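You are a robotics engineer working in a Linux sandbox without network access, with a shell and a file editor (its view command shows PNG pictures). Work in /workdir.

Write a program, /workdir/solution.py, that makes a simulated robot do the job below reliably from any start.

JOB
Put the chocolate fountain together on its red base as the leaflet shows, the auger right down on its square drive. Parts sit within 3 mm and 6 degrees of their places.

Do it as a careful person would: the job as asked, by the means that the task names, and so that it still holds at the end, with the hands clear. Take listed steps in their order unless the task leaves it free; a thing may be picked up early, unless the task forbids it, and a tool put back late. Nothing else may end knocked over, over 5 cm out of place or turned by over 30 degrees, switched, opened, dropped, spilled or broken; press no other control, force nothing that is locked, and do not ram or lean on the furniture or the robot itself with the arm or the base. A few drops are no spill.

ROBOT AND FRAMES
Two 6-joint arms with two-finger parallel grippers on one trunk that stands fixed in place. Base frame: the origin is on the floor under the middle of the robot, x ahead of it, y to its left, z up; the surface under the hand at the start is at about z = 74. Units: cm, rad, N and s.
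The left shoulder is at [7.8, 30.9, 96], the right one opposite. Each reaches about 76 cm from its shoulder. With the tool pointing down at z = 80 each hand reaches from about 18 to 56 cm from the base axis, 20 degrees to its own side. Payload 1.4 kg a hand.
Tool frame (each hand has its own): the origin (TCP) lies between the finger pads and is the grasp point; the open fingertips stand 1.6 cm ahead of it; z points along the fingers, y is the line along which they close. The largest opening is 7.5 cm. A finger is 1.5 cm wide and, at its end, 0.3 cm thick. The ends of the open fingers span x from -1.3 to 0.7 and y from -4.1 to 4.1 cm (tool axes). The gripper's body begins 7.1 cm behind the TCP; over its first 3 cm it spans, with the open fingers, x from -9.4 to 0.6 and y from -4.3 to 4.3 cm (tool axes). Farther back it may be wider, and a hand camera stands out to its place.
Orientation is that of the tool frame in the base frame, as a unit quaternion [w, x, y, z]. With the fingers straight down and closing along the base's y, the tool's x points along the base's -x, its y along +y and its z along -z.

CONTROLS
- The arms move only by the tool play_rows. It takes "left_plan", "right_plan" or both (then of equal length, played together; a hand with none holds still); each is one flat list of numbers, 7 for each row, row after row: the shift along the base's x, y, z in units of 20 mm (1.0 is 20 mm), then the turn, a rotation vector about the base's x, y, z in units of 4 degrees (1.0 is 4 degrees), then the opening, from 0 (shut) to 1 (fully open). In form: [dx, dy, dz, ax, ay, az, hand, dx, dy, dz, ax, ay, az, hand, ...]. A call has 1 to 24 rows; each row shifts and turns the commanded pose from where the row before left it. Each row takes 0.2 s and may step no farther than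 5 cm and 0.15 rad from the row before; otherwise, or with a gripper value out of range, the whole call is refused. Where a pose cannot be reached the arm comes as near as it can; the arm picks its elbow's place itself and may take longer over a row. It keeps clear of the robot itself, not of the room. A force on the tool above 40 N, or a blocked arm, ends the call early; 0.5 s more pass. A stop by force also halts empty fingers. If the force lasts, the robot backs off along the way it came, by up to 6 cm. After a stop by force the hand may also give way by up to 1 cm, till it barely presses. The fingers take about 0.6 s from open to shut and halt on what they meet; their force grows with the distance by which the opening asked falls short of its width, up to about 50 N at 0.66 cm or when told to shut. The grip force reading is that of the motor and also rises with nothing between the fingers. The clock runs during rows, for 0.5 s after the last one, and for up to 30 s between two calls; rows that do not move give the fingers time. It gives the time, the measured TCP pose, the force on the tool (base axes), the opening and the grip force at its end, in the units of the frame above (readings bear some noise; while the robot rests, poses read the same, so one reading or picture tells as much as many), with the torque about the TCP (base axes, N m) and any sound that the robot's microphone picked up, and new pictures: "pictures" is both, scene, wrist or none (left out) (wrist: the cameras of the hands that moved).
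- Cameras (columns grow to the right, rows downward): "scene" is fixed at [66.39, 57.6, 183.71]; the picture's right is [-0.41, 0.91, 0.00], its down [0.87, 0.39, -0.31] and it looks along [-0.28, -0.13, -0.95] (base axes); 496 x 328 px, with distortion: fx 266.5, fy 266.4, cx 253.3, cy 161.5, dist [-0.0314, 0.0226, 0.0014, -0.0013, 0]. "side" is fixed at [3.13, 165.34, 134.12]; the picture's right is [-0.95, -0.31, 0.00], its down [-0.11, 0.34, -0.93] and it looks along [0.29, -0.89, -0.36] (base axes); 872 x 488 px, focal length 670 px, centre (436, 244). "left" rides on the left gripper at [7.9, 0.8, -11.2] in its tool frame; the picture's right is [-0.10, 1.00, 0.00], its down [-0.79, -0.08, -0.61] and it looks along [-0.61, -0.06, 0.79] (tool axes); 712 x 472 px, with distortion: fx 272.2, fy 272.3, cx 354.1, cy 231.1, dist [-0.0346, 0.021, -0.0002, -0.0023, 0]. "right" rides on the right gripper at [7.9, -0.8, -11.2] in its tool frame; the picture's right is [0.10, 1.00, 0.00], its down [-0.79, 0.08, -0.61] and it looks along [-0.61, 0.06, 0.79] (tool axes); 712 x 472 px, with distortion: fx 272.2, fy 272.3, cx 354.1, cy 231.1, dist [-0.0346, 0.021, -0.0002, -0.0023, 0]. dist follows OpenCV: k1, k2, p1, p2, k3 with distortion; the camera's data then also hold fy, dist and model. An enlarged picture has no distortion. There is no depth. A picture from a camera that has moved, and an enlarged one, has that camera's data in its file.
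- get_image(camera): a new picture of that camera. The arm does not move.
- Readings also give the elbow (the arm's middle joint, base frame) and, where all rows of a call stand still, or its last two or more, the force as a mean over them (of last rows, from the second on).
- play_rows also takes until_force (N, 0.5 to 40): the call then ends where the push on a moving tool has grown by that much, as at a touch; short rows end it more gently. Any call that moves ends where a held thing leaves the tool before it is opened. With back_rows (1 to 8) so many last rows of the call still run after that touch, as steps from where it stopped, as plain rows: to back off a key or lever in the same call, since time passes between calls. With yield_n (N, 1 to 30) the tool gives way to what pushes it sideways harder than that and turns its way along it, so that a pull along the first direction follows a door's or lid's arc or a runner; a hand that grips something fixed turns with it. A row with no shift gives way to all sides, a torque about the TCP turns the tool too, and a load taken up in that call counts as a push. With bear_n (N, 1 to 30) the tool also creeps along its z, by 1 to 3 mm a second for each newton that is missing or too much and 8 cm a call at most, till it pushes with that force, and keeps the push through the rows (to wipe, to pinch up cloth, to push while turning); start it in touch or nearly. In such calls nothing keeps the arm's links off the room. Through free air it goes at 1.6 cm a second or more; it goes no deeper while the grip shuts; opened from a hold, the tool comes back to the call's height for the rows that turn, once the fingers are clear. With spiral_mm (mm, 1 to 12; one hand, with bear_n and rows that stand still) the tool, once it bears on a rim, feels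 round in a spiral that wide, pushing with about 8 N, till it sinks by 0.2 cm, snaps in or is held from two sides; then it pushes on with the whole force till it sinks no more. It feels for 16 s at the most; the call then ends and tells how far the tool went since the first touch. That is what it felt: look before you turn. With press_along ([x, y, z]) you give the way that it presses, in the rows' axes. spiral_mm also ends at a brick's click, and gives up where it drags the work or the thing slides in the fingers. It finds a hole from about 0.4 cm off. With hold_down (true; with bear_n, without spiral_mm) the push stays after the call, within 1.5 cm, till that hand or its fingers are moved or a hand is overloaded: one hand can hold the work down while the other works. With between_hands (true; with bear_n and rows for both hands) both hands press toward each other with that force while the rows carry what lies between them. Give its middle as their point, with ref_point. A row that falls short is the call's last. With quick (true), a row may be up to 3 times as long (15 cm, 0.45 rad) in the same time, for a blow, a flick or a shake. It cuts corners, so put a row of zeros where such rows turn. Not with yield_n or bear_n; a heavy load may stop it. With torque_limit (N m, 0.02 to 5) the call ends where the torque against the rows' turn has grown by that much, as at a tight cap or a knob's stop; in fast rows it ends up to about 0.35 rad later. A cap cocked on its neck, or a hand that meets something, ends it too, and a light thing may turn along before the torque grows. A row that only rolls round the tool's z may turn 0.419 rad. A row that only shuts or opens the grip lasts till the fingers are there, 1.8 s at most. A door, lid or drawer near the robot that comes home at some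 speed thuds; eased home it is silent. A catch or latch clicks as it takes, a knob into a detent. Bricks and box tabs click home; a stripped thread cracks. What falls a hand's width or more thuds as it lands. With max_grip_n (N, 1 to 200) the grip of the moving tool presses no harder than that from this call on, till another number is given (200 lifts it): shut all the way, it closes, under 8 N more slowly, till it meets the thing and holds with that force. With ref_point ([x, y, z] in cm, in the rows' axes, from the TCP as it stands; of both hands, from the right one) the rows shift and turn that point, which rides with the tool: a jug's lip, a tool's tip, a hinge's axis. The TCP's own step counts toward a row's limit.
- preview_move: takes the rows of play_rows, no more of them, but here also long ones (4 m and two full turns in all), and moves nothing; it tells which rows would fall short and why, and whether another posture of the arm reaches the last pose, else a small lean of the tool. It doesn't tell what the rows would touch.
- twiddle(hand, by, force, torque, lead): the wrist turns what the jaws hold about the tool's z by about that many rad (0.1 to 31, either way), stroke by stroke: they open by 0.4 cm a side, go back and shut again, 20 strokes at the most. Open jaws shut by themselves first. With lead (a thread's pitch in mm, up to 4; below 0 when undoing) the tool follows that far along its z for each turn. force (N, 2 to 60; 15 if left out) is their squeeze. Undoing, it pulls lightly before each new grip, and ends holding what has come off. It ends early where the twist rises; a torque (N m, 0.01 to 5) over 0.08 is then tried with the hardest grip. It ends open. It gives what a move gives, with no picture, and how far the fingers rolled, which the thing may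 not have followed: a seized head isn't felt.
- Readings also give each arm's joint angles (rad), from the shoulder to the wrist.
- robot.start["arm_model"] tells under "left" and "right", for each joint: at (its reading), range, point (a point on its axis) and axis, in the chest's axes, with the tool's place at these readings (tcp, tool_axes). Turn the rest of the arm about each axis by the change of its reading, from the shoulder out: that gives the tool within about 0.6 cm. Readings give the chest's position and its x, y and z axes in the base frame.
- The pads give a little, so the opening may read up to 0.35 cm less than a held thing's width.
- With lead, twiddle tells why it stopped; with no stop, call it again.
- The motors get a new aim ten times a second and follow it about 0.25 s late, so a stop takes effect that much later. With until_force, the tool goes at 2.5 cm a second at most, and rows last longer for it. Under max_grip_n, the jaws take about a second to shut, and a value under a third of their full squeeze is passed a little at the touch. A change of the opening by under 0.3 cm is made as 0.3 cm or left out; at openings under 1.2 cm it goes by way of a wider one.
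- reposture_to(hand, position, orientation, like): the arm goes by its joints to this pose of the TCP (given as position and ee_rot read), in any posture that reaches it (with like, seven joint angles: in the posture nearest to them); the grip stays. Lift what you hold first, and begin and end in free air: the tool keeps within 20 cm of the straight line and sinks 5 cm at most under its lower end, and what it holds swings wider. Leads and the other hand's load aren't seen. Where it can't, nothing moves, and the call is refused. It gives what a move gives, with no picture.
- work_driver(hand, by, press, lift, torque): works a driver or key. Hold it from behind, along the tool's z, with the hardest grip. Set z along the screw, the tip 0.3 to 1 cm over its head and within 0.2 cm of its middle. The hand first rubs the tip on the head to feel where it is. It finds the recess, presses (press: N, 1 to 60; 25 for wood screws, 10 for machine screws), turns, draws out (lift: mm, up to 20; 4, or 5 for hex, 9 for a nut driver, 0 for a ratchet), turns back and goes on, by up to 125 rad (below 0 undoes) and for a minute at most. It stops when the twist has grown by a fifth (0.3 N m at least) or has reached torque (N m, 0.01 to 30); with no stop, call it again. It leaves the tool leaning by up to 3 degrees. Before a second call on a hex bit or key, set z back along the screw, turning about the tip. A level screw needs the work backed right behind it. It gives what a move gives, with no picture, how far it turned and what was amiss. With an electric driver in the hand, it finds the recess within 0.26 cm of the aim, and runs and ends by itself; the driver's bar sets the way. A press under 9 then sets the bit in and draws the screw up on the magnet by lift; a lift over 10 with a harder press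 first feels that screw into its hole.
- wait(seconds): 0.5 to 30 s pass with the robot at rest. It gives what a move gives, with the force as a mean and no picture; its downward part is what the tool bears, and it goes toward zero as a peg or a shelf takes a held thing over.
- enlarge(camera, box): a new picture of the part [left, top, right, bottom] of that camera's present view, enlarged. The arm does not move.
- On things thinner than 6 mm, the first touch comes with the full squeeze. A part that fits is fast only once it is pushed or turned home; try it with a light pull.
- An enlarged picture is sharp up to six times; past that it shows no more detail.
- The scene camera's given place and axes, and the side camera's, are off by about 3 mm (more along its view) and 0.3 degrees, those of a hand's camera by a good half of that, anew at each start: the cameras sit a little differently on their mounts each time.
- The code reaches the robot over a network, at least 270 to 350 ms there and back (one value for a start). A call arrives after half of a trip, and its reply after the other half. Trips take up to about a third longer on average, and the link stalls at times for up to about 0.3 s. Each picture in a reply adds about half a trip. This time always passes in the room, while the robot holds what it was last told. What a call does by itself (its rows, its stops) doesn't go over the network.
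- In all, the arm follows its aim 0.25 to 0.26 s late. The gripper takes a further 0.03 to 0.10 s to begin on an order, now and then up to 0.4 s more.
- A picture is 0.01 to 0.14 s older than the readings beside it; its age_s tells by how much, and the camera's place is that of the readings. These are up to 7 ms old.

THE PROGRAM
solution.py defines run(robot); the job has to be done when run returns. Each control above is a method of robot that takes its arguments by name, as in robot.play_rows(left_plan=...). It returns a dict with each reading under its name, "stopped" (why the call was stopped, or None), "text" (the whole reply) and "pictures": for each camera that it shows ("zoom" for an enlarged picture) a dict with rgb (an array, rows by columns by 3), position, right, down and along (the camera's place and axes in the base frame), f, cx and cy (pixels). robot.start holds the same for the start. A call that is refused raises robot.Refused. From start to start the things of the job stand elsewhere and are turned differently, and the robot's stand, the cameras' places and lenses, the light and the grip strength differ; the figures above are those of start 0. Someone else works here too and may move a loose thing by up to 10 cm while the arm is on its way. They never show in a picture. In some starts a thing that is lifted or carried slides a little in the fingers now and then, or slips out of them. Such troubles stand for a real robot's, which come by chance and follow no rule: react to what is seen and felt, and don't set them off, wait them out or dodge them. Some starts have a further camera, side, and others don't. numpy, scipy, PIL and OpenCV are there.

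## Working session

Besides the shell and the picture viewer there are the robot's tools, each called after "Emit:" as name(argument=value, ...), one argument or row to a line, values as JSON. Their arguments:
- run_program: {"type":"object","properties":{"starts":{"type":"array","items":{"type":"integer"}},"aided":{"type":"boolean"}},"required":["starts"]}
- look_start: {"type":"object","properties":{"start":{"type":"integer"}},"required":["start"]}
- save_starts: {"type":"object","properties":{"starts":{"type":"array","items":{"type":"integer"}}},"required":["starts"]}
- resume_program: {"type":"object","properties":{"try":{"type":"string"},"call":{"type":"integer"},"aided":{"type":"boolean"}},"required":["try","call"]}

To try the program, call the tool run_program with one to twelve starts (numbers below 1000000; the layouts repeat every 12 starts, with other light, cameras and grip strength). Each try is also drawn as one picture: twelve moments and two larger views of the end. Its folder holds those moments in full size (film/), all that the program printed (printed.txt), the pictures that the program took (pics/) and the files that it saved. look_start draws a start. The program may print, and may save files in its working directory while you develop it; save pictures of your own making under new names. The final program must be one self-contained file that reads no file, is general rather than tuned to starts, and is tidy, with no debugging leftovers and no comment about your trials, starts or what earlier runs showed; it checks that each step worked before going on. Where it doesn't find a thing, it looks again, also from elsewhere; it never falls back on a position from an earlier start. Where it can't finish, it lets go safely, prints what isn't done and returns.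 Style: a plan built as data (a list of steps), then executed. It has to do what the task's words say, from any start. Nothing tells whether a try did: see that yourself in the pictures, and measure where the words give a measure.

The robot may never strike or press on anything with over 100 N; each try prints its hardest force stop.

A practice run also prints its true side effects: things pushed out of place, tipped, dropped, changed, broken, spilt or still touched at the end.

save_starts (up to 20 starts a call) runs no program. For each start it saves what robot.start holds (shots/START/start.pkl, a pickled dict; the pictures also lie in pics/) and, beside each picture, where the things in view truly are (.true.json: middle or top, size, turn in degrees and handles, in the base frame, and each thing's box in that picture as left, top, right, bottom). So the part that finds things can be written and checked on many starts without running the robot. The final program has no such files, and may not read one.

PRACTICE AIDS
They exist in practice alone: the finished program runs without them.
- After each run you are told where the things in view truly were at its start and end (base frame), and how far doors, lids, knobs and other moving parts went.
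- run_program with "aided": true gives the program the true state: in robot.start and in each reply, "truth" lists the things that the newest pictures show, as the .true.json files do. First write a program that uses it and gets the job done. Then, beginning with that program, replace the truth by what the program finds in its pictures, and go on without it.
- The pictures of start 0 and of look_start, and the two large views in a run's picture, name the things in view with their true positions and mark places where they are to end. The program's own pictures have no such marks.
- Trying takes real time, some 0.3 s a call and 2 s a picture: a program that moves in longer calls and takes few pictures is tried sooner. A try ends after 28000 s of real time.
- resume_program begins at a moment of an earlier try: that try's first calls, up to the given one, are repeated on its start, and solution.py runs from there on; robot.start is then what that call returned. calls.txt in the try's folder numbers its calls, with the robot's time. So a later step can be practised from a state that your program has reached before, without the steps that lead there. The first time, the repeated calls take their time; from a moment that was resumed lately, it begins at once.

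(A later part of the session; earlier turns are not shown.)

```bash
cd /workdir; cat src/z_run.py src/d_plan.py src/e_arm.py
```

```text
# -------------------------------------------------------------- the whole job

def arrange(job, steps):
    """Move those parts that no hand could take straight to their places when their turn comes."""
    for step in steps:
        prospect = Prospect(job.arms, step, job.poses)
        cost = prospect.direct(job.poses[step.part]).cost
        if cost > prospect.least + 4:
            choice, spot = prospect.detour(job.ground)
            if choice.cost < min(cost, HOPELESS):
                job.take(step, choice)
                job.set_down(choice.arm, spot)


def attempt(job, steps):
    """One go at the first of some steps, from whatever state the things are in."""
    step = steps[0]
    job.find()
    arm = next((arm for arm in job.arms if arm.load), None)
    if arm and (arm.load != step.part or seating_turn(arm, step, job.poses)[0] == np.inf):
        job.put_away(arm)
    if not (arm and arm.load):
        arrange(job, steps)
        arm = job.fetch(step)
    job.seat(arm, step)


def carry_out(job, steps):
    """Do the first of some steps, trying again after setbacks."""
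    for arm in job.arms:
        arm.shunned.clear()
    for _ in range(12):
        try:
            return attempt(job, steps)
        except Setback as setback:
            print(f"{steps[0].part}: {setback}")
            if isinstance(setback, Lost):
                job.world.lose(setback.name, setback.last)
    raise Setback("too many setbacks")


def clear_hands(job):
    """Put down whatever is still held, and swing the arms aside."""
    for arm in sorted(job.arms, key=lambda arm: not arm.load):
        for _ in range(3):
            with suppress(Setback, job.world.robot.Refused):
                if arm.load:
                    job.put_away(arm)
                job.park(arm)


def run(robot):
    job, steps = Job(robot), list(PLAN)
    try:
        while steps:
            carry_out(job, steps)
            steps.pop(0)
    except (Setback, robot.Refused) as reason:
        print(f"Not fitted: {', '.join(step.part for step in steps)} ({reason})")
    clear_hands(job)


# ---------------------------------------------------------------- the plan

# A grip: a point of the part, the point between the fingers that goes there, the part's width
# at that point, the hand's tilts from the part's axis (the most favoured first) and its rolls.
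Grip = namedtuple("Grip", "point touch width tilts rolls", defaults=[(0,)])
CORNER, PAD, TIP = (0.7, 0, 1.6), (-0.2, 0, 0.5), (0, 0, 1.1)

# A step: the part, what it goes on, the height of its foot over the base's when it is home and
# at the narrow places on the way down (with the leeway there), the grips for fitting it, spare
# grips that will do for moving it about the table and, for a square fit, the turns to try.
Step = namedtuple("Step", "part onto seat gates grips spares twists", defaults=[[], ()])

PLAN = [
    Step("bowl", "base", 7.0, [(10.0, 0.13)],
         [Grip(0.65 * UP, CORNER, 3.3, (38, 44, 30, 50, 20, 56))]),
    Step("auger", "bowl", 8.8, [(10.0, 0.12)],
         [Grip(14.9 * UP, PAD, 1.04, (32, 25, 40, 15, 48, 56, 5)),
          Grip(14.6 * UP, TIP, 1.04, (58, 66, 75))],
         [Grip(14.4 * UP, TIP, 1.04, (90, -90, 115, -115, -65))],
         twists=(0, 0, 0, 7, -7, 0, 15, -15, 23, -23, 31, -31, 39, -39)),
    Step("tower", "bowl", 7.4, [(25.2, 0.35), (8.8, 0.13)],
         [Grip(10.6 * UP, PAD, 3.8, (45, 51, 38, 57, 65, 75))],
         [Grip(7.2 * UP, PAD, 4.3, (90, -90, 120, -120, -60))]),
    Step("large", "tower", 11.3, [(25.2, 0.4), (14.5, 0.1)],
         [Grip(2.25 * UP, CORNER, 5.1, (54, 58, 45, 30, 15))]),
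    Step("middle", "tower", 14.45, [(25.2, 0.4), (17.55, 0.1)],
         [Grip(2.25 * UP, CORNER, 4.6, (45, 52, 38, 58, 25, 10))]),
    Step("small", "tower", 17.5, [(25.2, 0.4), (21.1, 0.1)],
         [Grip(2.25 * UP, CORNER, 4.1, (45, 52, 38, 56, 60, 25, 10))]),
    Step("crown", "tower", 21.7, [(25.2, 0.4), (22.8, 0.1)],
         [Grip(2.7 * UP, PAD, 5.4, (42, 48, 34, 54, 22, 10, 65))],
         [Grip((-2.1, 0, 1.95), (0, 0, 1.45), 0.65, (38, 44, 50, 55, 60), (90, -90)),
          Grip(0.6 * UP, TIP, 4.1, (-124, 130, -130, 90, -90))]),
]
STEPS = {step.part: step for step in PLAN}

# How parts lie on their sides: the height of the middle of the foot, and the tilt.
SIDE = {"auger": (1.2, 90), "tower": (2.83, 94.4), "crown": (2.0, 76.5)}
UPRIGHT = spun(0)


def lying(name, by):
    height, tilt = SIDE[name]
    return spun(np.arange(0, 360, by) * DEG) @ pose(height * UP, rot([0, tilt * DEG, 0]))


def middle_of(name, T):
    return apply(T, SHAPES[name].height / 2 * UP)


# ------------------------------------------------------------------ one arm

class Setback(Exception):
    """A step did not work and has to be looked at again."""


class Lost(Setback):
    """A thing is not where it was last."""

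    def __init__(self, name, last):
        super().__init__(f"the {name} is not where it was")
        self.name, self.last = name, last


def gape(grip):
    """How far the fingers open for a grip."""
    return min(grip.width + 2.2, 3.3 * grip.width, Arm.WIDEST)


def hand_balls(width):
    """Balls (x, y, z, radius) that stand for a hand, in the tool's frame."""
    finger = [(0.38, 0.15, 1.28, 0.32), (-0.45, 0.15, 1.28, 0.32), (0.3, 0.3, 0.3, 0.4),
              (-0.9, 0.3, 0.3, 0.4), (0.1, 0.5, -1, 0.6), (-1.4, 0.5, -1, 0.6),
              (-0.1, 0.8, -2.5, 0.8), (-2.2, 0.8, -2.5, 0.8),
              *((x, 1.1, -4.3, 1.1) for x in (-0.4, -2.2, -4)),
              *((x, 1.2, -6.5, 1.3) for x in (-0.6, -3, -5.5, -8))]
    return np.array([*((x, side * (width / 2 + y), z, r) for x, y, z, r in finger for side in (-1, 1)),
                     *((x, y, -8.2, 1.15) for x in np.linspace(-8.4, -0.4, 7) for y in (-1, 1)),
                     *((x, y, -8.4, 1.5) for x in (-8, -4.4, -0.8) for y in (-3.2, 3.2)),
                     (-8, 0, -10.5, 2.2), (-4.4, 0, -10.8, 3.3), (-4.4, 0, -13.8, 3.2),
                     (0.5, 0, -12.2, 1.2), (3, 0, -12.2, 1.2), (5.5, 0, -12.2, 1.4),
                     (8.7, 0, -12.1, 1.75)])


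class Arm:
    """One arm: its readings, what the pictures have shown of its errors, and its moves.

    The errors are a twist of its stand, each joint's zero and backlash, a twist of the hand
    and a further one that drifts as the arm moves.
    """

    STAND, ZERO, LASH, HAND, DRIFT = (slice(6 * i, 6 * i + 6) for i in range(5))
    ERRORS = 30
    WIDEST, CLOSE = 7.5, 2.0

    def __init__(self, robot, side):
        self.robot, self.side, self.chain = robot, side, Chain(robot.start, side)
        self.errors = np.zeros(self.ERRORS)
        self.errors[self.LASH] = np.array([0.1, 0.1, 0.03, 0.03, 0.06, 0.03]) * DEG
        self.friction = np.array([4.0, 15, 13, 12, 11, 9]) / 1000
        self.sag, self.slack = np.zeros(6), np.zeros(6)
        self.q, self.width = self.reading(robot.start)
        self.aim, self.opening, self.travel = self.q, self.WIDEST, 0.0
        self.mount = inv(self.chain.forward(self.q)) @ camera_pose(robot.start["pictures"][side])
        self.load, self.hold, self.grip = None, None, None
        self.margin, self.shunned = 2 * self.CLOSE, []

    @property
    def held(self):
        """Where the held part is."""
        return self.tool @ self.hold

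    def carry(self, T, pace=0.7, learn=True):
        """Bring the held part to a pose."""
        self.move(T @ inv(self.hold), pace, learn)

    @property
    def burden(self):
        return (BULK[self.load], self.hold) if self.load else None

    def reading(self, reply):
        """The joint angles, made finer with the tool's pose, and the fingers' gap."""
        w, *xyz = reply[self.side + "_ee_rot"]
        q = np.array(reply[self.side + "_joint angles"], float)[JOINTS]
        T, scale = self.chain.forward(q), np.array([1, 1, 1, 20, 20, 20])
        miss = np.r_[reply[self.side + "_position"] - T[:3, 3],
                     rotvec(Rotation.from_quat([*xyz, w]).as_matrix() @ T[:3, :3].T)] * scale
        J = self.chain.jacobian(q) * scale[:, None]
        return q + np.linalg.solve(J.T @ J + 30 * np.eye(6), J.T @ miss), reply[self.side + "_width"]

    def first_doubt(self):
        """Covariance of the errors: turns of some degrees that shift the tool but little."""
        doubt = np.zeros((self.ERRORS, self.ERRORS))
        for part, block in ((self.STAND, spread(1.5, 1.5)),
                            (self.ZERO, np.eye(6) * (2.5 * DEG) ** 2),
                            (self.LASH, np.eye(6) * (0.06 * DEG) ** 2),
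                            (self.HAND, spread(0.25, 0.4)), (self.DRIFT, DRIFT)):
            doubt[part, part] = block
        H = self.slopes(self.tool[:3, 3])[:3]
        return doubt - doubt @ H.T @ np.linalg.solve(H @ doubt @ H.T + 0.8 * np.eye(3), H @ doubt)

    def ends(self):
        return (twisted(self.errors[self.STAND], self.chain.hub),
                twisted(self.errors[self.HAND] + self.errors[self.DRIFT], np.zeros(3)))

    @property
    def angles(self):
        """The joint angles less the backlash."""
        return self.q - self.errors[self.LASH] * self.slack

    @property
    def tool(self):
        """Where the tool truly is."""
        stand, hand = self.ends()
        return stand @ self.chain.forward(self.angles + self.errors[self.ZERO]) @ hand

    def slopes(self, pivot):
        """How the tool's true pose, as a twist about a pivot, changes with the errors."""
        tool = self.tool
        to_pivot = lever(tool[:3, 3], pivot)
        joints = to_pivot @ self.chain.jacobian(self.angles + self.errors[self.ZERO])
        hand = to_pivot @ np.kron(np.eye(2), tool[:3, :3])
        return np.hstack([lever(self.chain.hub, pivot), joints, -joints * self.slack, hand, hand])

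    def solve(self, tools):
        """Joint angles for true tool poses, and how much farther the arm could stretch."""
        stand, hand = self.ends()
        q, stretch = self.chain.inverse(inv(stand) @ tools @ inv(hand))
        return q - self.errors[self.ZERO], stretch

    def balls(self, tools, width):
        """Centres and radii of the balls that stand for the hand and the arm at some poses."""
        hand = hand_balls(width)
        _, points, axes = self.chain.frames(self.solve(tools)[0] + self.errors[self.ZERO])
        elbow, pitch, wrist = points[:, 2], points[:, 3], points[:, 4]
        links = [wrist, wrist + 6.5 * axes[:, 4] * self.chain.signs[4],
                 *(pitch + share * (elbow - pitch) for share in np.linspace(0, 1, 6))]
        return (np.concatenate([hand[:, :3] @ tools[:, :3, :3].swapaxes(1, 2) + tools[:, None, :3, 3],
                                apply(self.ends()[0], np.stack(links, 1))], 1),
                np.r_[hand[:, 3], np.full(len(links), 4.3)])

    def line(self, start, goal, pace, turn=0.1):
        """Tool poses from one to another, round the shoulder, slow at both ends."""
        hub, places, tilts = self.chain.hub, [], []
        for T in (start, goal):
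            x, y, z = T[:3, 3] - hub
            bearing, heading = np.arctan2(y, x), np.arctan2(-T[0, 1], T[1, 1])
            places.append([bearing, np.hypot(x, y), z, bearing + wrap(heading - bearing)])
            tilts.append(rot(-heading * UP) @ T[:3, :3])
        first, change = np.array(places[0]), np.subtract(places[1], places[0])
        tip = rotvec(tilts[1] @ tilts[0].T)
        length = np.linalg.norm([change[0] * max(first[1], places[1][1]), *change[1:3]])
        count = int(np.ceil(max(length / pace, np.hypot(change[3], np.linalg.norm(tip)) / turn, 0.1)))
        steps = np.r_[0.4, 0.8, np.ones(count - 1), 0.7, 0.35] if count > 1 else np.ones(1)
        path = []
        for share in np.cumsum(steps) / steps.sum():
            bearing, radius, z, heading = first + share * change
            path.append(pose(hub + [radius * np.cos(bearing), radius * np.sin(bearing), z],
                             rot(heading * UP) @ rot(share * tip) @ tilts[0]))

    def follow(self, path, learn=True):
        """Go through true tool poses, leading each joint by its friction and backlash."""
        at, aim, way, aims = self.angles, self.aim, np.zeros(6), []
        for target in np.clip(self.solve(path)[0], *self.chain.limits):
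            moves = abs(target - at) > LEAST_STEP
            way, at = np.where(moves, np.sign(target - at), way), np.where(moves, target, at)
            lead = self.sag + way * (self.friction + self.errors[self.LASH])
            aim = np.where(moves, target + lead, aim)
            aims.append(aim)
        self.play(aims)
        if learn:
            short = np.clip(at - self.angles, -0.012, 0.012) * abs(way)
            self.sag = self.sag + 0.35 * short
            self.friction = np.clip(self.friction + 0.15 * short * way, 0.002, 0.03)

    def play(self, aims):
        """Send rows that command the joints to each aim in turn."""
        last, rows = self.chain.forward(self.aim), []
        for T in self.chain.frames(np.array(aims))[0]:
            row = np.r_[(T[:3, 3] - last[:3, 3]) / 2, rotvec(T[:3, :3] @ last[:3, :3].T) / (4 * DEG)]
            count = 1 + int(max(np.linalg.norm(row[:3]) / 2.4, np.linalg.norm(row[3:]) / 2.1))
            rows += [[*(row / count), self.opening / self.WIDEST]] * count
            last = T
        self.aim = aims[-1]
        for chunk in np.array_split(np.array(rows), 1 + (len(rows) - 1) // 24):
            reply = self.robot.play_rows(**{self.side + "_plan": chunk.ravel().tolist()})
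            self.take(reply)
            if reply["stopped"]:
                self.aim = self.q
            if self.load and ("left the tool" in str(reply["stopped"])
                              or self.width < max(self.grip.width - 0.9, 0.25 * self.grip.width)):
                dropped, self.load = self.load, None
                self.open_to(gape(self.grip))
                raise Lost(dropped, self.held)
            if reply["stopped"]:
                raise Setback(f"the {self.side} arm was {reply['stopped']}")

    def take(self, reply):
        q, self.width = self.reading(reply)
        self.slack = np.clip(self.slack + (q - self.q) / (0.12 * DEG), -1, 1)
        self.travel += float(np.linalg.norm(q - self.q))
        self.q = q

    def move(self, goal, pace=2.5, learn=True):
        self.follow(self.line(self.tool, goal, pace), learn)

    def settle(self, goal, within, point=(0, 0, 0), pace=1.0, tries=4):
        """Move till a point of the tool is within (sideways, up) of its goal; tells if it moved."""
        for count in range(tries):
            miss = apply(goal, point) - apply(self.tool, point)
            askew = np.linalg.norm(rotvec(goal[:3, :3] @ self.tool[:3, :3].T))
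            if np.hypot(*miss[:2]) < within[0] and abs(miss[2]) < within[1] and askew < 1.2 * DEG:
                return count > 0
            self.move(goal, pace)
        return True

    def relax(self):
        """Stop pushing on whatever the hand touches."""
        self.play([self.q + self.sag + np.clip(self.aim - self.q - self.sag, -0.5 * self.friction,
                                               0.5 * self.friction)])

    def open_to(self, width):
        self.opening = float(width)
        self.play([self.aim] * 2)


DRIFT = spread(0.08, 0.12)
LEAST_STEP = np.array([0.7, 1.5, 1.5, 2, 2, 4]) / 1000
```

```bash
cd /workdir; cat src/f_planner.py src/c_vision.py
```

```text
# ---------------------------------------------------------------- planning

TURNS = np.arange(36) * 10 * DEG
HOPELESS = 40
COLUMN = Shape([(0, 0, 0), (6, 0, 0), (6, 14, 0), (0, 14, 0)])
ROBOT = [(Post([(12, 52, 0), (12, 52, 7)]), pose([3.7, 0, 82.4])),
         (COLUMN, pose([6, 30, 88])), (COLUMN, pose([6, -30, 88]))]

Choice = namedtuple("Choice", "cost arm grasp grip", defaults=[None] * 3)


def backed(tools, share=1.0):
    """Tool poses drawn up and a little back, clear of what lay between the fingers."""
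    way, across = 6 * UP - tools[..., :3, 2] * [1.5, 1.5, 0], tools[..., :3, 1]
    return shifted(tools, share * (way - across * (way * across).sum(-1, keepdims=True)))


def seat_of(step, poses):
    """Where a part is to end."""
    guide = "drive" if step.part == "auger" and "drive" in poses else "base"
    return pose([*poses[step.onto][:2, 3], poses["base"][2, 3] + step.seat],
                rot(yaw(poses[guide]) * UP))


def rise_of(step, T, poses):
    """How far a part has to be lifted from a pose to come free."""
    on_base = np.hypot(*(T[:2, 3] - poses["base"][:2, 3])) < 2
    return max(2.6, on_base * (poses["base"][2, 3] + step.gates[0][0] + 1.3 - T[2, 3]))


def grasps_of(step):
    """Tool poses in the part's frame, by kind and turn; each kind's cost and grip."""
    grips, first = zip(*(
        (grip, pose(grip.point, tool_axes(0, tilt * DEG) @ rot(roll * DEG * UP))
         @ pose(np.negative(grip.touch)))
        for grip in step.grips for tilt in grip.tilts for roll in grip.rolls))
    return spun(TURNS) @ np.array(first)[:, None], 0.25 * np.arange(len(grips)), grips


def room(arm, tools, width, poses, close=(), load=None):
    """The least gap that each tool pose leaves: to the things, and to the table and close things."""
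    centres, radii = arm.balls(tools, width)
    if load is not None:
        shape, hold = load
        rims = np.vstack([spun(TURNS[::2])[:, :3, :3] @ (r, 0, z) for r, z in zip(shape.r, shape.z) if r])
        points = apply(hold, rims) @ tools[:, :3, :3].swapaxes(1, 2) + tools[:, None, :3, 3]
        centres, radii = np.concatenate([centres, points], 1), np.r_[radii, np.full(len(rims), 0.1)]
    gaps = np.array([np.full(len(tools), 9.0), (centres[..., 2] - radii).min(1) - TABLE])
    for name, shape, T in [*((n, BULK[n], T) for n, T in poses.items()), *((None, *r) for r in ROBOT)]:
        own = apply(inv(T), centres)
        near = (np.hypot(own[..., 0], own[..., 1]) - radii < shape.radius + 5) & (
            abs(own[..., 2] - shape.height / 2) - radii < shape.height / 2 + 5)
        gap = np.full(near.shape, 9.0)
        gap[near] = shape.distance(own[near])
        kind = int(name in close)
        gaps[kind] = np.minimum(gaps[kind], (gap - radii).min(1))
    return gaps


def strain(arm, tools):
    """The cost of the arm's postures; infinite where it cannot take them."""
    q, stretch = arm.solve(tools)
    leeway = np.minimum(q - arm.chain.limits[0], arm.chain.limits[1] - q).min(1)
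    cost = (0.8 / np.maximum(stretch, 0.1) + 0.1 / np.maximum(leeway, 0.01)
            + 0.6 * (q[:, 4] - np.pi / 2) ** 2 + 0.2 * q[:, 5] ** 2)
    return np.where((stretch > 0.15) & (leeway > 0.05), cost, np.inf)


def handling(arm, step, T, tools, grip, poses):
    """The cost of taking or leaving a part at a pose with each of some tool poses."""
    rise = rise_of(step, T, poses)
    others = {name: P for name, P in poses.items() if name != step.part}
    ways = [(backed(tools, share), {**others, step.part: T}) for share in (0, 0.5, 1)]
    ways += [(shifted(tools, share * rise * UP), others) for share in (0.5, 1)]
    cost = np.max([strain(arm, way) for way, _ in ways], 0) + 3 * abs(tools[:, 2, 1])
    for failed in arm.shunned:
        cost += 2 * (np.linalg.norm(tools[:, :3, :3] - failed[:3, :3], axis=(1, 2)) < 0.2)
    crowding = np.zeros(len(tools))
    for way, things in ways:
        free = np.isfinite(cost + crowding)
        if free.any():
            wide, tight = room(arm, way[free], gape(grip), things, [step.part])
            crowding[free] = np.maximum(crowding[free], np.where(
                (wide > 0.5) & (tight > 0), 0.6 * np.maximum(2.2 - wide, 0) ** 2, np.inf))
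    return cost + crowding


def grasp_costs(arm, step, T, poses, wanted=None):
    """The cost of handling a part at a pose, by kind of grasp and turn."""
    grasps, _, grips = grasps_of(step)
    costs = np.full(grasps.shape[:2], np.inf)
    for grip in step.grips:
        kinds = np.array([g is grip for g in grips]) & (True if wanted is None else wanted)
        if kinds.any():
            costs[kinds] = handling(arm, step, T, (T @ grasps[kinds]).reshape(-1, 4, 4), grip,
                                    poses).reshape(-1, len(TURNS))
    return costs


def cheapest(arm, step, costs):
    grasps, liking, grips = grasps_of(step)
    costs = costs + liking[:, None]
    kind, turn = np.unravel_index(costs.argmin(), costs.shape)
    return Choice(costs[kind, turn], arm, grasps[kind, turn], grips[kind])


def seating_costs(arm, step, poses):
    """The cost of putting a part in its place, by the grasp that holds it."""
    costs = grasp_costs(arm, step, seat_of(step, poses), poses)
    period = len(TURNS) // 4 if step.part == "auger" and "drive" in poses else 1
    return np.min([np.roll(costs, k, 1) for k in range(0, len(TURNS), period)], 0)


def best_turn(arm, step, T, poses, by=5):
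    """How to turn a held part about its axis to leave it at a pose: the cost and the turn."""
    turns = spun(np.arange(0, 360, by) * DEG)
    costs = handling(arm, step, T, T @ turns @ inv(arm.hold), arm.grip, poses)
    return costs.min(), turns[costs.argmin()]


def seating_turn(arm, step, poses):
    return best_turn(arm, step, seat_of(step, poses), poses, 90 if step.twists else 5)


def ground_of(poses):
    """The part of the table that the things show to be there."""
    feet = [T[:2, 3] + way * BULK[name].radius * (name != "board")
            for name, T in poses.items() for way in spun(TURNS)[:, :2, 0]]
    return Solid([(x, y, z) for x, y in feet for z in (0, 2 * TABLE)])


def free_spots(name, radius, poses, ground):
    """Spots that lie on the table's known ground and leave a part clear of other things."""
    spots = np.array([(x, y, TABLE) for x in range(20, 80, 3) for y in range(-60, 90, 3)])
    spots = spots[ground.distance(spots) < 0.5 - min(radius, 3.5)]
    for other, T in poses.items():
        for height in (0.5, 2, 4) if other != name else ():
            spots = spots[BULK[other].distance(apply(inv(T), spots + height * UP)) > radius + 2]
            spots = spots[np.hypot(*(spots - middle_of(other, T))[:, :2].T) > radius + 2]
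    return spots


class Prospect:
    """The ways to bring a part to its place, once the parts before it are in theirs."""

    def __init__(self, arms, step, poses):
        self.arms, self.step, self.poses, self.later = arms, step, poses, dict(poses)
        for earlier in PLAN[:list(STEPS).index(step.part)]:
            self.later[earlier.part] = seat_of(earlier, self.later)
        self.seating = {arm: seating_costs(arm, step, self.later) for arm in arms}
        self.least = min(costs.min() for costs in self.seating.values())

    def direct(self, T):
        """The best grasp that takes the part from a pose straight to its place."""
        return min((cheapest(arm, self.step, costs + grasp_costs(
            arm, self.step, T, self.later, np.isfinite(costs).any(1)))
            for arm, costs in self.seating.items()), key=lambda choice: choice.cost)

    def stopover(self, T, able, leaving, ground):
        """The best choice that leaving(pose) offers for a pose on the table, and that pose."""
        name, best = self.step.part, (Choice(np.inf), None)
        placing = [arm for arm in self.arms if np.isfinite(self.seating[arm]).any()] or able
        ways = [(UPRIGHT, BULK[name].radius, 12, 50)]
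        if name in SIDE:
            ways.append((lying(name, 30), max(BULK[name].height / 2, 3), 3, 12))
        for rests, radius, fewest, most in ways:
            spots = free_spots(name, radius, self.poses, ground)
            awkward = 0.15 * np.linalg.norm(spots - T[:3, 3], axis=1)
            for group in (able, placing):
                far = np.array([np.hypot(*(spots - arm.chain.hub)[:, :2].T) for arm in group])
                awkward += np.maximum(abs(far - 48) - 10, 0).min(0)
            for rank, spot in enumerate(spots[np.argsort(awkward)][:most]):
                for rest in rests:
                    P = shifted(rest, spot - middle_of(name, rest) * [1, 1, 0])
                    choice = leaving(P)
                    if choice.cost + min(self.least, HOPELESS) < best[0].cost:
                        cost = choice.cost + min(self.direct(P).cost, HOPELESS)
                        if cost < best[0].cost:
                            best = choice._replace(cost=cost), P
                if rank >= fewest and best[0].cost < HOPELESS:
                    return best
        return best

    def detour(self, ground):
        """The best grasp and pose for first moving the part to where it can be taken later on."""
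        step = self.step._replace(grips=self.step.grips + self.step.spares)
        T = self.poses[step.part]
        taking = {arm: grasp_costs(arm, step, T, self.poses) for arm in self.arms}
        able = [arm for arm in self.arms if np.isfinite(taking[arm]).any()]

        def leaving(P):
            return min((cheapest(arm, step, taking[arm] + grasp_costs(
                arm, step, P, self.poses, np.isfinite(taking[arm]).any(1)).min(1)[:, None])
                for arm in able), key=lambda choice: choice.cost)

        return self.stopover(T, able, leaving, ground) if able else (Choice(np.inf), None)

    def refuge(self, arm, ground):
        """The best pose on the table for the part as a hand holds it."""
        return self.stopover(arm.held, [arm], lambda P: Choice(
            best_turn(arm, self.step, P, self.poses)[0]), ground)[1]


def waypoints(arm, ends):
    """Poses that a way between two others might pass: above them, and scattered round them."""
    hub, chance, tools = arm.chain.hub, np.random.default_rng(0), []
    for T in ends:
        out = (T[:3, 3] - hub) * [1, 1, 0]
        for radius, height in product((99, 60, 50, 40), np.arange(T[2, 3] + 3, 122, 3)):
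            inward = out * min(0, radius / np.linalg.norm(out) - 1)
            tools.append(shifted(T, (height - T[2, 3]) * UP + inward))
        for size in np.linspace(0.2, 1, 70):
            swivel, turn, tip, far, high = size * chance.uniform(-1, 1, 5)
            R = rot(0.8 * turn * UP) @ T[:3, :3] @ rot([0, 0.5 * tip, 0])
            point = T[:3, 3] + unit(out) * 7 * (far - size) + (14 * size + 12 * high) * UP
            tools.append(about(hub, rot(0.5 * swivel * UP)) @ pose(point, R))
    return np.array(tools)


def route(arm, goal, poses):
    """A short path of tool poses that keeps the arm and its load clear of the things."""
    ends = np.array([arm.tool, goal])

    def gaps(tools):
        wide, low = room(arm, tools, arm.width, poses, load=arm.burden)
        return np.minimum(wide, low + 0.5)

    def free(tools, margin):
        away = np.linalg.norm(tools[:, None, :3, 3] - ends[:, :3, 3], axis=2)
        need = np.minimum((at_ends - 0.3 + 0.06 * margin * away).min(1), margin)
        return (np.isfinite(strain(arm, tools)) | (away.min(1) < 2.5)) & (gaps(tools) >= need)

    at_ends, passes = gaps(ends), waypoints(arm, ends)
    for margin in arm.margin * np.array([1, 0.7, 0.45]):
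        nodes = np.vstack([ends, passes[free(passes, margin)]])
        places = np.c_[nodes[:, :3, 3], 6 * nodes[:, :3, :3].reshape(-1, 9)]
        lengths, lines = np.linalg.norm(places[:, None] - places, axis=2) + 4, {}
        while len(lines) < 600:
            way, before = [1], dijkstra(lengths, indices=0, return_predecessors=True)[1]
            while way[0] > 0:
                way.insert(0, before[way[0]])
            if way[0] < 0:
                break
            legs = list(zip(way, way[1:]))
            for a, b in set(legs) - set(lines):
                lines[a, b] = arm.line(nodes[a], nodes[b], 2.8, 0.12)
                if not free(lines[a, b], margin).all():
                    lengths[a, b] = np.inf
                    lengths[a, 2:] += 0.5 * (a > 1)
                    lengths[2:, b] += 0.5 * (b > 1)
            if all(lengths[leg] < np.inf for leg in legs):
                return np.vstack([lines[leg] for leg in legs])
    raise Setback(f"the {arm.side} arm finds no free way")


# ------------------------------------------------------------------ vision

def gripper_solids(width):
    """The pieces of a gripper that block its camera's view, in the tool's frame."""
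    half = width / 2
    corners = [(0.8, 0.45, 1.75), (-0.9, 0.45, 1.75), (0.8, 2.65, -5.9), (-6.5, 2.65, -5.9)]
    fingers = [Solid([(x, side * (half + y), z) for x, thick, z in corners for y in (-0.08, thick)])
               for side in (-1, 1)]
    body = Solid([(x, y, z) for x in (-9.4, 0.8) for y in (-5, 5) for z in (-20, -5.85)])
    rail = Solid([(x, y, z) for x in (-9.4, 0.8) for y in (-half - 2.7, half + 2.7)
                  for z in (-7.5, -5.85)])
    return fingers + [body, rail]


def camera_pose(picture):
    axes = np.array([picture["right"], picture["down"], picture["along"]], float).T
    return pose(picture["position"], Rotation.from_matrix(axes).as_matrix())


class View:
    """A picture without distortion, with the camera's pose and what rides in front of it."""

    BINS = 8

    def __init__(self, picture):
        self.pose, self.riders = camera_pose(picture), []
        self.f = float(picture["f"])
        self.centre = np.array([picture["cx"], picture["cy"]], float) - 0.5
        image = picture["rgb"].astype(np.float32)
        self.size = np.array(image.shape[1::-1])
        valid = np.ones(image.shape[:2], np.float32)
        if picture.get("dist") is not None:
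            (cx, cy), f = self.centre, self.f
            source = np.array([[f, 0, cx], [0, picture.get("fy", f), cy], [0, 0, 1]])
            target = np.array([[f, 0, cx], [0, f, cy], [0, 0, 1]])
            maps = cv2.initUndistortRectifyMap(source, np.array(picture["dist"], float), None,
                                               target, tuple(map(int, self.size)), cv2.CV_32FC1)
            image = cv2.remap(image, *maps, cv2.INTER_CUBIC, borderMode=cv2.BORDER_REPLICATE)
            valid = cv2.remap(valid, *maps, cv2.INTER_LINEAR)
        self.valid = cv2.erode((valid > 0.9).astype(np.uint8), np.ones((5, 5), np.uint8),
                               borderValue=0) > 0
        self.image = cv2.GaussianBlur(16 * np.sqrt(np.clip(image, 0, 255) + 12), (0, 0), 0.6)
        across = np.linalg.norm(self.image[:, 2:] - self.image[:, :-2], axis=2)
        self.grain = 1.2 + 0.75 * float(np.percentile(across, 40))

    @property
    def eye(self):
        return self.pose[:3, 3]

    def project(self, points):
        q = (np.asarray(points, float) - self.eye) @ self.pose[:3, :3]
        return self.centre + self.f * q[..., :2] / np.maximum(q[..., 2:], 1e-3)

    def pixel(self, points):
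        """Row and column of the nearest pixel to each point."""
        at = np.round(np.clip(self.project(points), 0, self.size - 1)).astype(int)
        return at[..., 1], at[..., 0]

    def shows(self, points):
        return self.valid[self.pixel(points)] & ((points - self.eye) @ self.pose[:3, 2] > 1)

    def plain(self, points, others):
        """Which points are in the picture and covered by none of some placed parts."""
        keep = self.shows(points)
        for shape, T in [*others, *((s, self.pose @ T) for s, T in self.riders)]:
            if keep.any():
                back = inv(T)
                keep[keep] = ~shape.hides(apply(back, self.eye), apply(back, points[keep]))
        return keep

    def uncovered(self, others):
        """A mask of the pixels that are well clear of some placed parts."""
        pixels = np.dstack(np.meshgrid(*(np.arange(1, size, 3) for size in self.size)))
        rays = np.dstack([(pixels - self.centre) / self.f, np.ones(pixels.shape[:2])])
        mask = self.plain(apply(self.pose, 200 * rays.reshape(-1, 3)), others)
        mask = cv2.resize(mask.reshape(rays.shape[:2]).astype(np.uint8), self.valid.shape[::-1])
        return cv2.erode(mask, np.ones((5, 5), np.uint8))

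    def tints(self, points):
        """Which points show the table's green, and which the brown of wood."""
        red, green, blue = np.moveaxis(self.image[self.pixel(points)], -1, 0)
        return (green > red + 1) & (green > blue + 1), (red > green + 8) & (green > blue + 8)

    def bins(self, normals):
        angles = np.arctan2(normals[:, 1], normals[:, 0])
        return np.round(angles / np.pi * self.BINS).astype(int) % self.BINS

    @cached_property
    def edge_maps(self):
        """For each direction, how clearly an edge runs across it at each pixel (0 to 1)."""
        smooth = cv2.GaussianBlur(self.image, (0, 0), 0.8)
        gx, gy = (cv2.Sobel(smooth, -1, *order) / 4 for order in ((1, 0), (0, 1)))
        xx, xy, yy = (gx * gx).sum(2), (gx * gy).sum(2), (gy * gy).sum(2)
        angles = (np.arange(self.BINS) * np.pi / self.BINS).astype(np.float32)
        power = [np.sqrt(np.maximum(c * c * xx + 2 * c * s * xy + s * s * yy, 0))
                 for c, s in zip(np.cos(angles), np.sin(angles))]
        maps = []
        for k in range(self.BINS):
            clear = np.maximum(power[k] - 1.6 * power[(k + self.BINS // 2) % self.BINS], 0)
            clear = clear * clear / (clear * clear + (2 * self.grain) ** 2) * self.valid
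            maps.append(cv2.GaussianBlur(clear.astype(np.float32), (0, 0), 0.9))
        return np.array(maps)

    @cached_property
    def loose_maps(self):
        """The same, forgiving a pixel's error."""
        return np.array([cv2.dilate(plane, np.ones((3, 3), np.uint8)) for plane in self.edge_maps])

    def find_edges(self, pixels, normals, reach):
        """Offsets and weights of the edges along each normal."""
        steps = np.arange(-reach - 1.5, reach + 1.6, 0.5)
        tangents = normals[:, ::-1] * [1, -1]
        line = pixels[:, None] + steps[None, :, None] * normals[:, None]
        profile = sum(cv2.remap(self.image, (line + k * tangents[:, None]).astype(np.float32),
                                None, cv2.INTER_LINEAR, borderMode=cv2.BORDER_REPLICATE)
                      for k in (-1.3, 0, 1.3)) / 3
        slope = np.linalg.norm(profile[:, 3:] - profile[:, :-3], axis=2)
        left, mid, right = slope[:, :-2], slope[:, 1:-1], slope[:, 2:]
        peak = (mid > left) & (mid >= right)
        offsets = (steps[1:-4] + 0.75
                   + 0.25 * (left - right) / np.minimum(left + right - 2 * mid, -1e-6) * peak)
        return offsets, peak * mid ** 3 / (mid ** 3 + (1.6 * self.grain) ** 3)


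def outline(view, parts, others=(), most=600):
    """Points and tangents of those edges of some placed parts that are in plain view."""
    points, tangents = [], []
    for shape, T in parts:
        eye = apply(inv(T), view.eye)
        distance = np.linalg.norm(eye - [0, 0, shape.height / 2])
        p, t = shape.edges(eye, max(0.04, 3 * distance / view.f))
        points.append(apply(T, p))
        tangents.append(t @ T[:3, :3].T)
    points, tangents = np.vstack(points), np.vstack(tangents)
    keep = np.flatnonzero(view.shows(points))
    keep = keep[::1 + len(keep) // (2 * most)]
    keep = keep[view.plain(points[keep], [*parts, *others])]
    return points[keep], tangents[keep]


def in_picture(view, points, tangents):
    """Pixels and normals of an outline."""
    pixels = view.project(points)
    return pixels, unit(view.project(points + 0.01 * tangents) - pixels)[:, ::-1] * [1, -1]


def best_shifts(view, pixels, normals, reach, count):
    """The picture shifts under which an outline lies best on the picture's edges."""
    side = 2 * reach + 1
    total = np.zeros((side, side), np.float32)
    for (x, y), k in zip(np.round(pixels).astype(int) - reach, view.bins(normals)):
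        patch = view.edge_maps[k, max(y, 0):max(y + side, 0), max(x, 0):max(x + side, 0)]
        top, left = max(-y, 0), max(-x, 0)
        total[top:top + patch.shape[0], left:left + patch.shape[1]] += patch
    ys, xs = np.nonzero(total >= cv2.dilate(total, np.ones((5, 5), np.uint8)))
    order = np.argsort(-total[ys, xs])[:count]
    return [(total[ys[i], xs[i]] / len(pixels), np.array([xs[i], ys[i]]) - reach) for i in order]


class Fit:
    """The rigid motion that lays the edges of some placed parts on a picture's edges.

    The motion is a twist about the first part's origin, and the prior is its covariance.
    Support is the share of the outline that the picture bears out.
    """

    FEWEST = 15

    def __init__(self, view, parts, prior, others=()):
        self.view, self.start, self.others = view, list(parts), list(others)
        self.pivot = self.start[0][1][:3, 3]
        self.prior = self.doubt = prior + 1e-10 * np.eye(6)
        self.stiffness = np.linalg.inv(self.prior)
        self.twist, self.support, self.count = np.zeros(6), 0.0, 0

    @property
    def motion(self):
        return twisted(self.twist, self.pivot)

    @property
    def parts(self):
        motion = self.motion
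        return [(shape, motion @ T) for shape, T in self.start]

    @property
    def pose(self):
        return self.motion @ self.start[0][1]

    @property
    def merit(self):
        surprise = self.twist @ self.stiffness @ self.twist
        return self.support * min(1, self.count / 40) - 0.003 * surprise

    def slopes(self, points):
        """Derivative of each point's pixel by the twist."""
        view = self.view
        q = (points - view.eye) @ view.pose[:3, :3]
        by_shift = view.f / q[:, 2, None, None] * (
            view.pose[:3, :2].T - (q[:, :2] / q[:, 2:])[:, :, None] * view.pose[:3, 2])
        arm = points - self.pivot - self.twist[:3]
        return np.concatenate([by_shift, np.cross(arm[:, None], by_shift)], 2)

    def pull(self, points, normals, pixels, weigh):
        """Move the outline toward the edges that weigh() chooses beside some pixels."""
        own = apply(inv(self.motion), points)
        for _ in range(4):
            moved = apply(self.motion, own)
            gap, weight = weigh(((pixels - self.view.project(moved)) * normals).sum(1))
            slope = np.einsum("ni,nij->nj", normals, self.slopes(moved))
            weighted = slope.T * weight * min(1.0, 120 / len(points))
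            self.doubt = np.linalg.inv(weighted @ slope + self.stiffness)
            self.twist = self.twist + self.doubt @ (weighted @ gap - self.stiffness @ self.twist)

    def refine(self, widths=(2.5, 1.6, 1.0, 0.7)):
        for width in widths:
            points, tangents = outline(self.view, self.parts, self.others)
            self.count, self.support = len(points), 0.0
            if self.count < self.FEWEST:
                break
            pixels, normals = in_picture(self.view, points, tangents)
            offsets, strength = self.view.find_edges(pixels, normals, np.ceil(2.5 * width))

            def weigh(moved):
                gaps = offsets + moved[:, None]
                liking = strength * np.exp(-0.5 * (gaps / width) ** 2)
                best = np.arange(len(gaps)), liking.argmax(1)
                self.support = float(liking[best].mean())
                return gaps[best], liking[best] / width ** 2

            self.pull(points, normals, pixels, weigh)
        return self

    def search(self, tries=3):
        """Look for the parts all over the prior's spread, then refine."""
        view, seeds = self.view, []
        points, _ = outline(view, self.parts, self.others, most=150)
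        if len(points) < self.FEWEST:
            return self
        slope = self.slopes(points)
        middle = slope.mean(0)
        scatter = middle @ self.prior @ middle.T
        reach = int(np.clip(3 * np.sqrt(np.linalg.eigvalsh(scatter)[-1]), 3, 150))
        gain = self.prior @ middle.T @ np.linalg.inv(scatter + 1e-6 * np.eye(2))
        values, vectors = np.linalg.eigh(self.prior - gain @ middle @ self.prior)
        root = vectors * np.sqrt(np.maximum(values, 0))
        _, blur, ways = np.linalg.svd(slope.reshape(-1, 6) @ root / np.sqrt(len(points)),
                                      full_matrices=False)
        ranges = [np.linspace(-2, 2, 2 * int(min(most, b / 1.2)) + 1) * (b >= 1.2)
                  for b, most in zip(blur, (4, 2))]
        for a, b in product(*ranges):
            self.twist = root @ (a * ways[0] + b * ways[1])
            points, tangents = outline(view, self.parts, self.others, most=150)
            if len(points) >= self.FEWEST:
                pixels, normals = in_picture(view, points, tangents)
                seeds += [(score, self.twist, points, normals, pixels + shift)
                          for score, shift in best_shifts(view, pixels, normals, reach, 2)]
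        self.twist = np.zeros(6)
        best = copy(self).refine()
        for _, twist, *outlined in sorted(seeds, key=lambda seed: -seed[0])[:tries]:
            trial = copy(self)
            trial.twist = twist
            trial.pull(*outlined, lambda gap: (gap, np.full(len(gap), 0.2)))
            best = max(best, trial.refine(), key=lambda fit: fit.merit)
        return best


def table_spots(view, centre, reach):
    """Points of the table round a centre, a few pixels apart."""
    ticks = np.arange(-reach, reach, 2.6 * np.linalg.norm(view.eye - [*centre[:2], TABLE]) / view.f)
    spots = np.array([(*centre[:2] + way, TABLE) for way in product(ticks, ticks)])
    return spots[view.shows(spots)]


def scan(view, maps, parts, spots):
    """Slide the middle of some parts over spots: (score, shift) of each cell's best place."""
    shape, T = parts[0]
    shifts = (spots - apply(T, shape.height / 2 * UP)) * [1, 1, 0]
    side = 0.12 * np.linalg.norm(view.eye - spots.mean(0))
    patches, cells = (np.floor(spots * count / side) @ [1000, 1, 0] for count in (1, 3))
    found = []
    for patch in np.unique(patches):
        near = shifts[patches == patch]
        shift = near.mean(0)
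        points, tangents = outline(view, [(s, shifted(T, shift)) for s, T in parts], most=70)
        if len(points) >= Fit.FEWEST:
            bins = view.bins(in_picture(view, points, tangents)[1])
            at = view.pixel(points + (near - shift)[:, None])
            scores = maps[(bins, *at)].sum(1) / (len(points) + 5)
            order = np.argsort(-scores)
            best = order[np.unique(cells[patches == patch][order], return_index=True)[1]]
            found += zip(scores[best], near[best])
    return found


def scan_for_board(view, spots):
    """(score, pose) of the places where a board's worth of wood has green all round it."""
    spots = spots[view.tints(spots + UP)[1]][:, None]
    inside = [(x, y, 1) for x in np.linspace(-9, 9, 7) for y in (-2.6, 2.6)]
    around = [(x, y, 0) for x, y in [*product((-8, -3, 3, 8), (-4.9, 4.9)),
                                     *product((-11.4, 11.4), (-2, 2))]]
    found = []
    for turn in spun(np.arange(0, 180, 4) * DEG) if len(spots) else ():
        scores = (view.tints(spots + apply(turn, inside))[1].mean(1)
                  * view.tints(spots + apply(turn, around))[0].mean(1))
        if scores.max() > 0.35:
            found.append((scores.max(), shifted(turn, spots[scores.argmax(), 0])))
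    return found
```

```bash
cd /workdir; cat dev/hook.py; cat dev/util.py; cat dev/tr.sh; cat build.py; cat src/a_geometry.py | head -40
```

```text
# ---- development hook
import pickle, time, os, traceback
import builtins
_TRACE = []
def tprint(*a):
    if not _TRACE: _TRACE.append(open('trace.txt', 'w'))
    builtins.print(*a, file=_TRACE[0], flush=True)
def print(*a):
    builtins.print(*a); tprint('###', *a)
class Tap:
    def __init__(s, robot):
        s.r, s.start, s.Refused, s.log, s.truth, s.n = robot, robot.start, robot.Refused, [], {}, 0
        s.file = open('log.pkl', 'wb'); pickle.dump(robot.start, s.file); s.note(robot.start); s.spent = {}; s.time = 0; s.last = robot.start
    def note(s, r):
        for t in r.get('truth') or []: s.truth[t['name']] = t
        s.fresh = {t['name'] for t in r.get('truth') or []}
    def __getattr__(s, name):
        def call(**k):
            t0 = time.time(); r = getattr(s.r, name)(**k); s.n += 1; s.spent[name] = s.spent.get(name, 0) + time.time() - t0
            if r.get('pictures'): s.note(r)
            keep = dict(r); keep['pictures'] = {c: {**p, 'rgb': cv2.imencode('.png', p['rgb'])[1]} for c, p in (r.get('pictures') or {}).items()}
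            pickle.dump(('call', (name, k, keep)), s.file); s.last = r; s.time = r.get('time_s', getattr(s, 'time', 0))
            if r.get('stopped'): print('   STOPPED', s.n, r['stopped'][:70])
            return r
        return call
LONG={'base':'fountain base','bowl':'fountain bowl','auger':'fountain auger','tower':'fountain tower','large':'large fountain tier','middle':'middle fountain tier','small':'small fountain tier','crown':'fountain crown','board':'peg board'}
def versus(tap, name, T):
    t = tap.truth.get(LONG.get(name))
    if t is None or name == 'drive': return ''
    c = apply(T, [0, 0, t['size'][2] / 2]); g = np.array(t['centre'], float)
    if name == 'base': g[:2] += rot([0, 0, t['yaw'] * DEG])[:2, 1] * 0.4
    return f"err{np.round(c - g, 2).tolist()} tilt {lean(T) / DEG:.1f}/{t['tilt']}" + (f" yaw {wrap(yaw(T) - t['yaw'] * DEG) / DEG:.0f}" if name in ('auger', 'board') else '')
def overlay(view, fits, fn):
    im = cv2.resize(np.clip((view.image / 16) ** 2 - 12, 0, 255).astype(np.uint8), None, fx=1.5, fy=1.5, interpolation=cv2.INTER_CUBIC)
    for name, (parts, others, col, txt) in fits.items():
        p, _ = outline(view, parts, others)
        px = (view.project(p) + .5) * 1.5 - .5
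        for a in px: cv2.circle(im, tuple((a * 16).astype(int)), 8, col, -1, cv2.LINE_AA, 4)
        if len(px): cv2.putText(im, txt, tuple(px.mean(0).astype(int)), 0, .45, (255, 255, 0), 1, cv2.LINE_AA)
    cv2.putText(im, fn, (4, 14), 0, .5, (255, 255, 0), 1, cv2.LINE_AA)
    cv2.imwrite(fn, im[..., ::-1], [cv2.IMWRITE_JPEG_QUALITY, 85])
def snapshot(w):
    return dict(poses=dict(w.poses), doubt=w.doubt.copy(), fountain=list(w.fountain), arms=[{k: copy(v) for k, v in a.__dict__.items() if k not in ('robot', 'chain', 'grip')} for a in w.arms])
SNAPS = []
_look = World.look
def look(self, arm, *a, **k):
    tap = self.robot; pickle.dump(('snap', (tap.n, arm.side, snapshot(self))), tap.file); before = arm.tool; hold = arm.hold
    view, fits = _look(self, arm, *a, **k)
    d = arm.tool[:3, 3] - before[:3, 3]
    tprint(f"  look {tap.n} {arm.side[0]} w{arm.width} {np.round(arm.tool[:3, 3], 1).tolist()} corr {np.round(d, 2).tolist()} {np.linalg.norm(rotvec(arm.tool[:3, :3] @ before[:3, :3].T)) / DEG:.2f}deg", ' '.join(f"{n}:{f.support:.2f}/{f.count}" for n, f in fits.items()))
    if arm.load and hold is not None:
        T = arm.tool @ arm.hold
        tprint(f"      held {arm.load} off seat {np.round((T - seat_of(next(s for s in PLAN if s.part == arm.load), self.poses))[:3, 3], 2).tolist()} moved {np.round(arm.tool[:3, :3] @ (arm.hold - hold)[:3, 3], 2).tolist()} {np.linalg.norm(rotvec(arm.hold[:3, :3] @ hold[:3, :3].T)) / DEG:.1f}deg", versus(tap, arm.load, T) if LONG[arm.load] in tap.fresh else '', '|', versus(tap, self.fountain[-1], self.poses[self.fountain[-1]]).split(' tilt')[0])
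    riders = view.riders; view.riders = riders[:4]; show = {}
    for n, f in fits.items():
        T = arm.tool @ arm.hold if n == arm.load else self.poses.get(n, f.pose)
        show[n] = ([(SHAPES[n], T)], self.others(n) + ([(SHAPES[arm.load], arm.tool @ arm.hold)] if arm.load and n != arm.load else []), (0, 255, 255) if n == arm.load else (255, 0, 255) if f.merit > .45 else (255, 0, 0), f"{n} {f.support:.2f}")
    overlay(view, show, f"look{tap.n:04d}.jpg"); view.riders = riders
    return view, fits
World.look = look
_search = Fit.search
def _hunt(self, name, *a, _h=World.hunt, **k):
    seen = []
    def search(f, *aa, **kk):
        r = _search(f, *aa, **kk); seen.append(r); return r
    Fit.search = search; t0 = time.time()
    try: ok = _h(self, name, *a, **k)
    finally: Fit.search = _search
    tprint(f"  hunt {self.robot.n} {name} {bool(ok)} {time.time() - t0:.1f}s", [(*np.round(f.pose[:2, 3]).astype(int).tolist(), round(float(f.merit), 2)) for f in seen], versus(self.robot, name, ok.pose) if ok else '')
    return ok
World.hunt = _hunt
def _trace(cls, name):
    f = getattr(cls, name)
    def g(self, *a, **k):
        tap = getattr(self, 'world', self).robot
        def s(x):
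            if isinstance(x, Choice): return f"{x.arm.side} t{np.arccos(-x.grasp[2, 2]) / DEG:.0f} c{x.cost:.1f} w{x.grip.width}"
            if isinstance(x, Step): return x.part
            if isinstance(x, Arm): return x.side
            if isinstance(x, np.ndarray): return np.round(x[:3, 3], 2).tolist() if x.shape == (4, 4) else ''
            return '' if callable(x) or isinstance(x, View) else round(x, 2) if isinstance(x, float) else x
        tprint(f"{name} {tap.n} t={getattr(tap, 'time', 0):.0f}", *[s(x) for x in a]); r = f(self, *a, **k)
        if name == 'read_turn': tprint('   turn', a[2], round(r.merit, 2), round(yaw(r.pose) / DEG % 90, 1), np.round(r.twist, 2), versus(tap, a[2], r.pose)); overlay(r.view, {'d': (r.parts, [], (255, 0, 255), '')}, f'look{tap.n:04d}_turn.jpg')
        return r
    setattr(cls, name, g)
for _n in 'take set_down lower put_away seat thread home inspect park chase read_twirl'.split(): _trace(Job, _n)
_trace(World, 'read_turn')
_carry = Arm.carry
def carry(self, T, pace=0.7, learn=True):
    _carry(self, T, pace, learn); d = self.held - T
    tprint(f"        carry {self.robot.n} z{T[2, 3] - 74:.2f} miss {np.round(d[:3, 3] * 10).astype(int).tolist()}{'' if learn else ' *'}")
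Arm.carry = carry
_run = run
def run(robot):
    tap = Tap(robot); t0 = time.time()
    try: _run(tap)
    except Exception: print(traceback.format_exc())
    finally:
        print(f'real {time.time() - t0:.0f}s calls {tap.n} cpu {time.process_time():.0f}', {k: round(v) for k, v in tap.spent.items()})
        tap.file.close()
import sys,pickle,json,time,glob,os
sys.path.insert(0,'/workdir/dev')
from sol import *
from logio import read_log
from PIL import Image
np.set_printoptions(suppress=True,linewidth=200,precision=2)
NAMES={'fountain base':'base','fountain bowl':'bowl','fountain auger':'auger','fountain tower':'tower','large fountain tier':'large','middle fountain tier':'middle','small fountain tier':'small','fountain crown':'crown','peg board':'board'}
def true_things(lst):
    out={}
    for t in lst:
        n=NAMES.get(t['name'])
        if n and t['tilt']<3: out[n]=pose([*t['centre'][:2],t['foot_top_z'][0]],rot([0,0,t['yaw']*DEG]))@pose([0,0.4*(n=='base'),0])
    return out
def read_pose(r,side):
    q=r[side+'_ee_rot']; return pose(r[side+'_position'],Rotation.from_quat([q[1],q[2],q[3],q[0]]).as_matrix())
def rgb_of(view): return np.clip((view.image/16)**2-12,0,255).astype(np.uint8)
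def draw(view,parts,im=None,col=(255,0,255),k=1,others=()):
    if im is None: im=cv2.resize(rgb_of(view),None,fx=k,fy=k,interpolation=cv2.INTER_CUBIC)
    if parts:
        p,_=outline(view,parts,others,most=3000)
        for a in (view.project(p)+.5)*k-.5: cv2.circle(im,tuple((a*16).astype(int)),8,col,-1,cv2.LINE_AA,4)
    return im
def tile(ims,out,cols=2,scale=1):
    H=max(i.shape[0] for i in ims);W=max(i.shape[1] for i in ims);M=np.zeros((H*((len(ims)+cols-1)//cols),W*cols,3),np.uint8)
    for k,i in enumerate(ims): M[k//cols*H:k//cols*H+i.shape[0],k%cols*W:k%cols*W+i.shape[1]]=i
    if scale!=1: M=cv2.resize(M,None,fx=scale,fy=scale,interpolation=cv2.INTER_AREA)
    Image.fromarray(M).save(out)
def start_of(i):
    s=pickle.load(open(f'/workdir/shots/{i}/start.pkl','rb')); L={}
    for f in glob.glob(f'/workdir/shots/{i}/pics/*.true.json'):
        for t in json.load(open(f))['things']: L[t['name']]=t
    s['truth']=list(L.values()); return s
class Stub:
    def __init__(s,start): s.start=start
def load(d):
    d=glob.glob('/workdir/runs/%03d_start%s'%(int(str(d).split('/')[0]),(str(d).split('/')+['*'])[1]))[0]
    st,log,snaps=read_log(d+'/log.pkl')
    def pic(n):
        """picture of call number n (1-based, as printed)"""
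        p=dict(list(log[n-1][2]['pictures'].values())[0]); p['rgb']=cv2.imdecode(p['rgb'],1); return p
    return st,log,snaps,pic
def world_at(st,snap):
    w=World(Stub(st)); w.poses.update(snap['poses']); w.doubt=snap['doubt'].copy(); w.fountain=list(snap['fountain'])
    for a,d in zip(w.arms,snap['arms']): a.__dict__.update({k:copy(v) for k,v in d.items()})
    return w
def paint(view,parts,others=(),k=2,width=.7):
    im=cv2.resize(rgb_of(view),None,fx=k,fy=k,interpolation=cv2.INTER_CUBIC)
    p,t=outline(view,parts,others); px,n=in_picture(view,p,t); o,s=view.find_edges(px,n,2); l=(s*np.exp(-.5*(o/width)**2)).max(1)
    for a,v in zip((px+.5)*k-.5,l): cv2.circle(im,tuple((a*16).astype(int)),12,(int(255*(1-v)),0,int(255*v)),-1,cv2.LINE_AA,4)
    return im
#!/bin/bash
# tr.sh RUN FROM TO [width]: trace lines between two call numbers
f=$(ls -d /workdir/runs/$(printf %03d ${1%/*})_start${1#*/})/trace.txt
awk -v a=$2 -v b=$3 '{ if ($2 ~ /^[0-9]+$/) n=$2; if (n>=a && n<=b) print }' $f | grep -v "^ *carry" | sed 's/np.float64//g' | cut -c1-${4:-190}
import glob,sys
src=''.join(open(f).read() for f in sorted(glob.glob('/workdir/src/*.py')))
open('/workdir/dev/sol.py','w').write(src)
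extra=''.join('\n\n'+open(f).read() for f in sys.argv[1:])
open('/workdir/solution.py','w').write(src+extra)
compile(src+extra,'solution.py','exec')
from collections import namedtuple
from contextlib import suppress
from copy import copy
from functools import cached_property, partial
from itertools import product

import cv2
import numpy as np
from scipy.sparse.csgraph import dijkstra
from scipy.spatial import ConvexHull
from scipy.spatial.transform import Rotation

UP = np.array([0.0, 0.0, 1.0])
DEG = np.pi / 180
TABLE = 74.0


# ---------------------------------------------------------------- geometry

def unit(v):
    return v / np.maximum(np.linalg.norm(v, axis=-1, keepdims=True), 1e-12)


def rot(v):
    """Matrix of a rotation vector."""
    return cv2.Rodrigues(np.asarray(v, float))[0]


def rotvec(R):
    return Rotation.from_matrix(R).as_rotvec()


def swing(a, b):
    """The smallest rotation that takes direction a to direction b."""
    axis = np.cross(a, b)
    return rot(unit(axis) * np.arctan2(np.linalg.norm(axis), a @ b))


def wrap(angle, period=2 * np.pi):
    return (angle + period / 2) % period - period / 2
```

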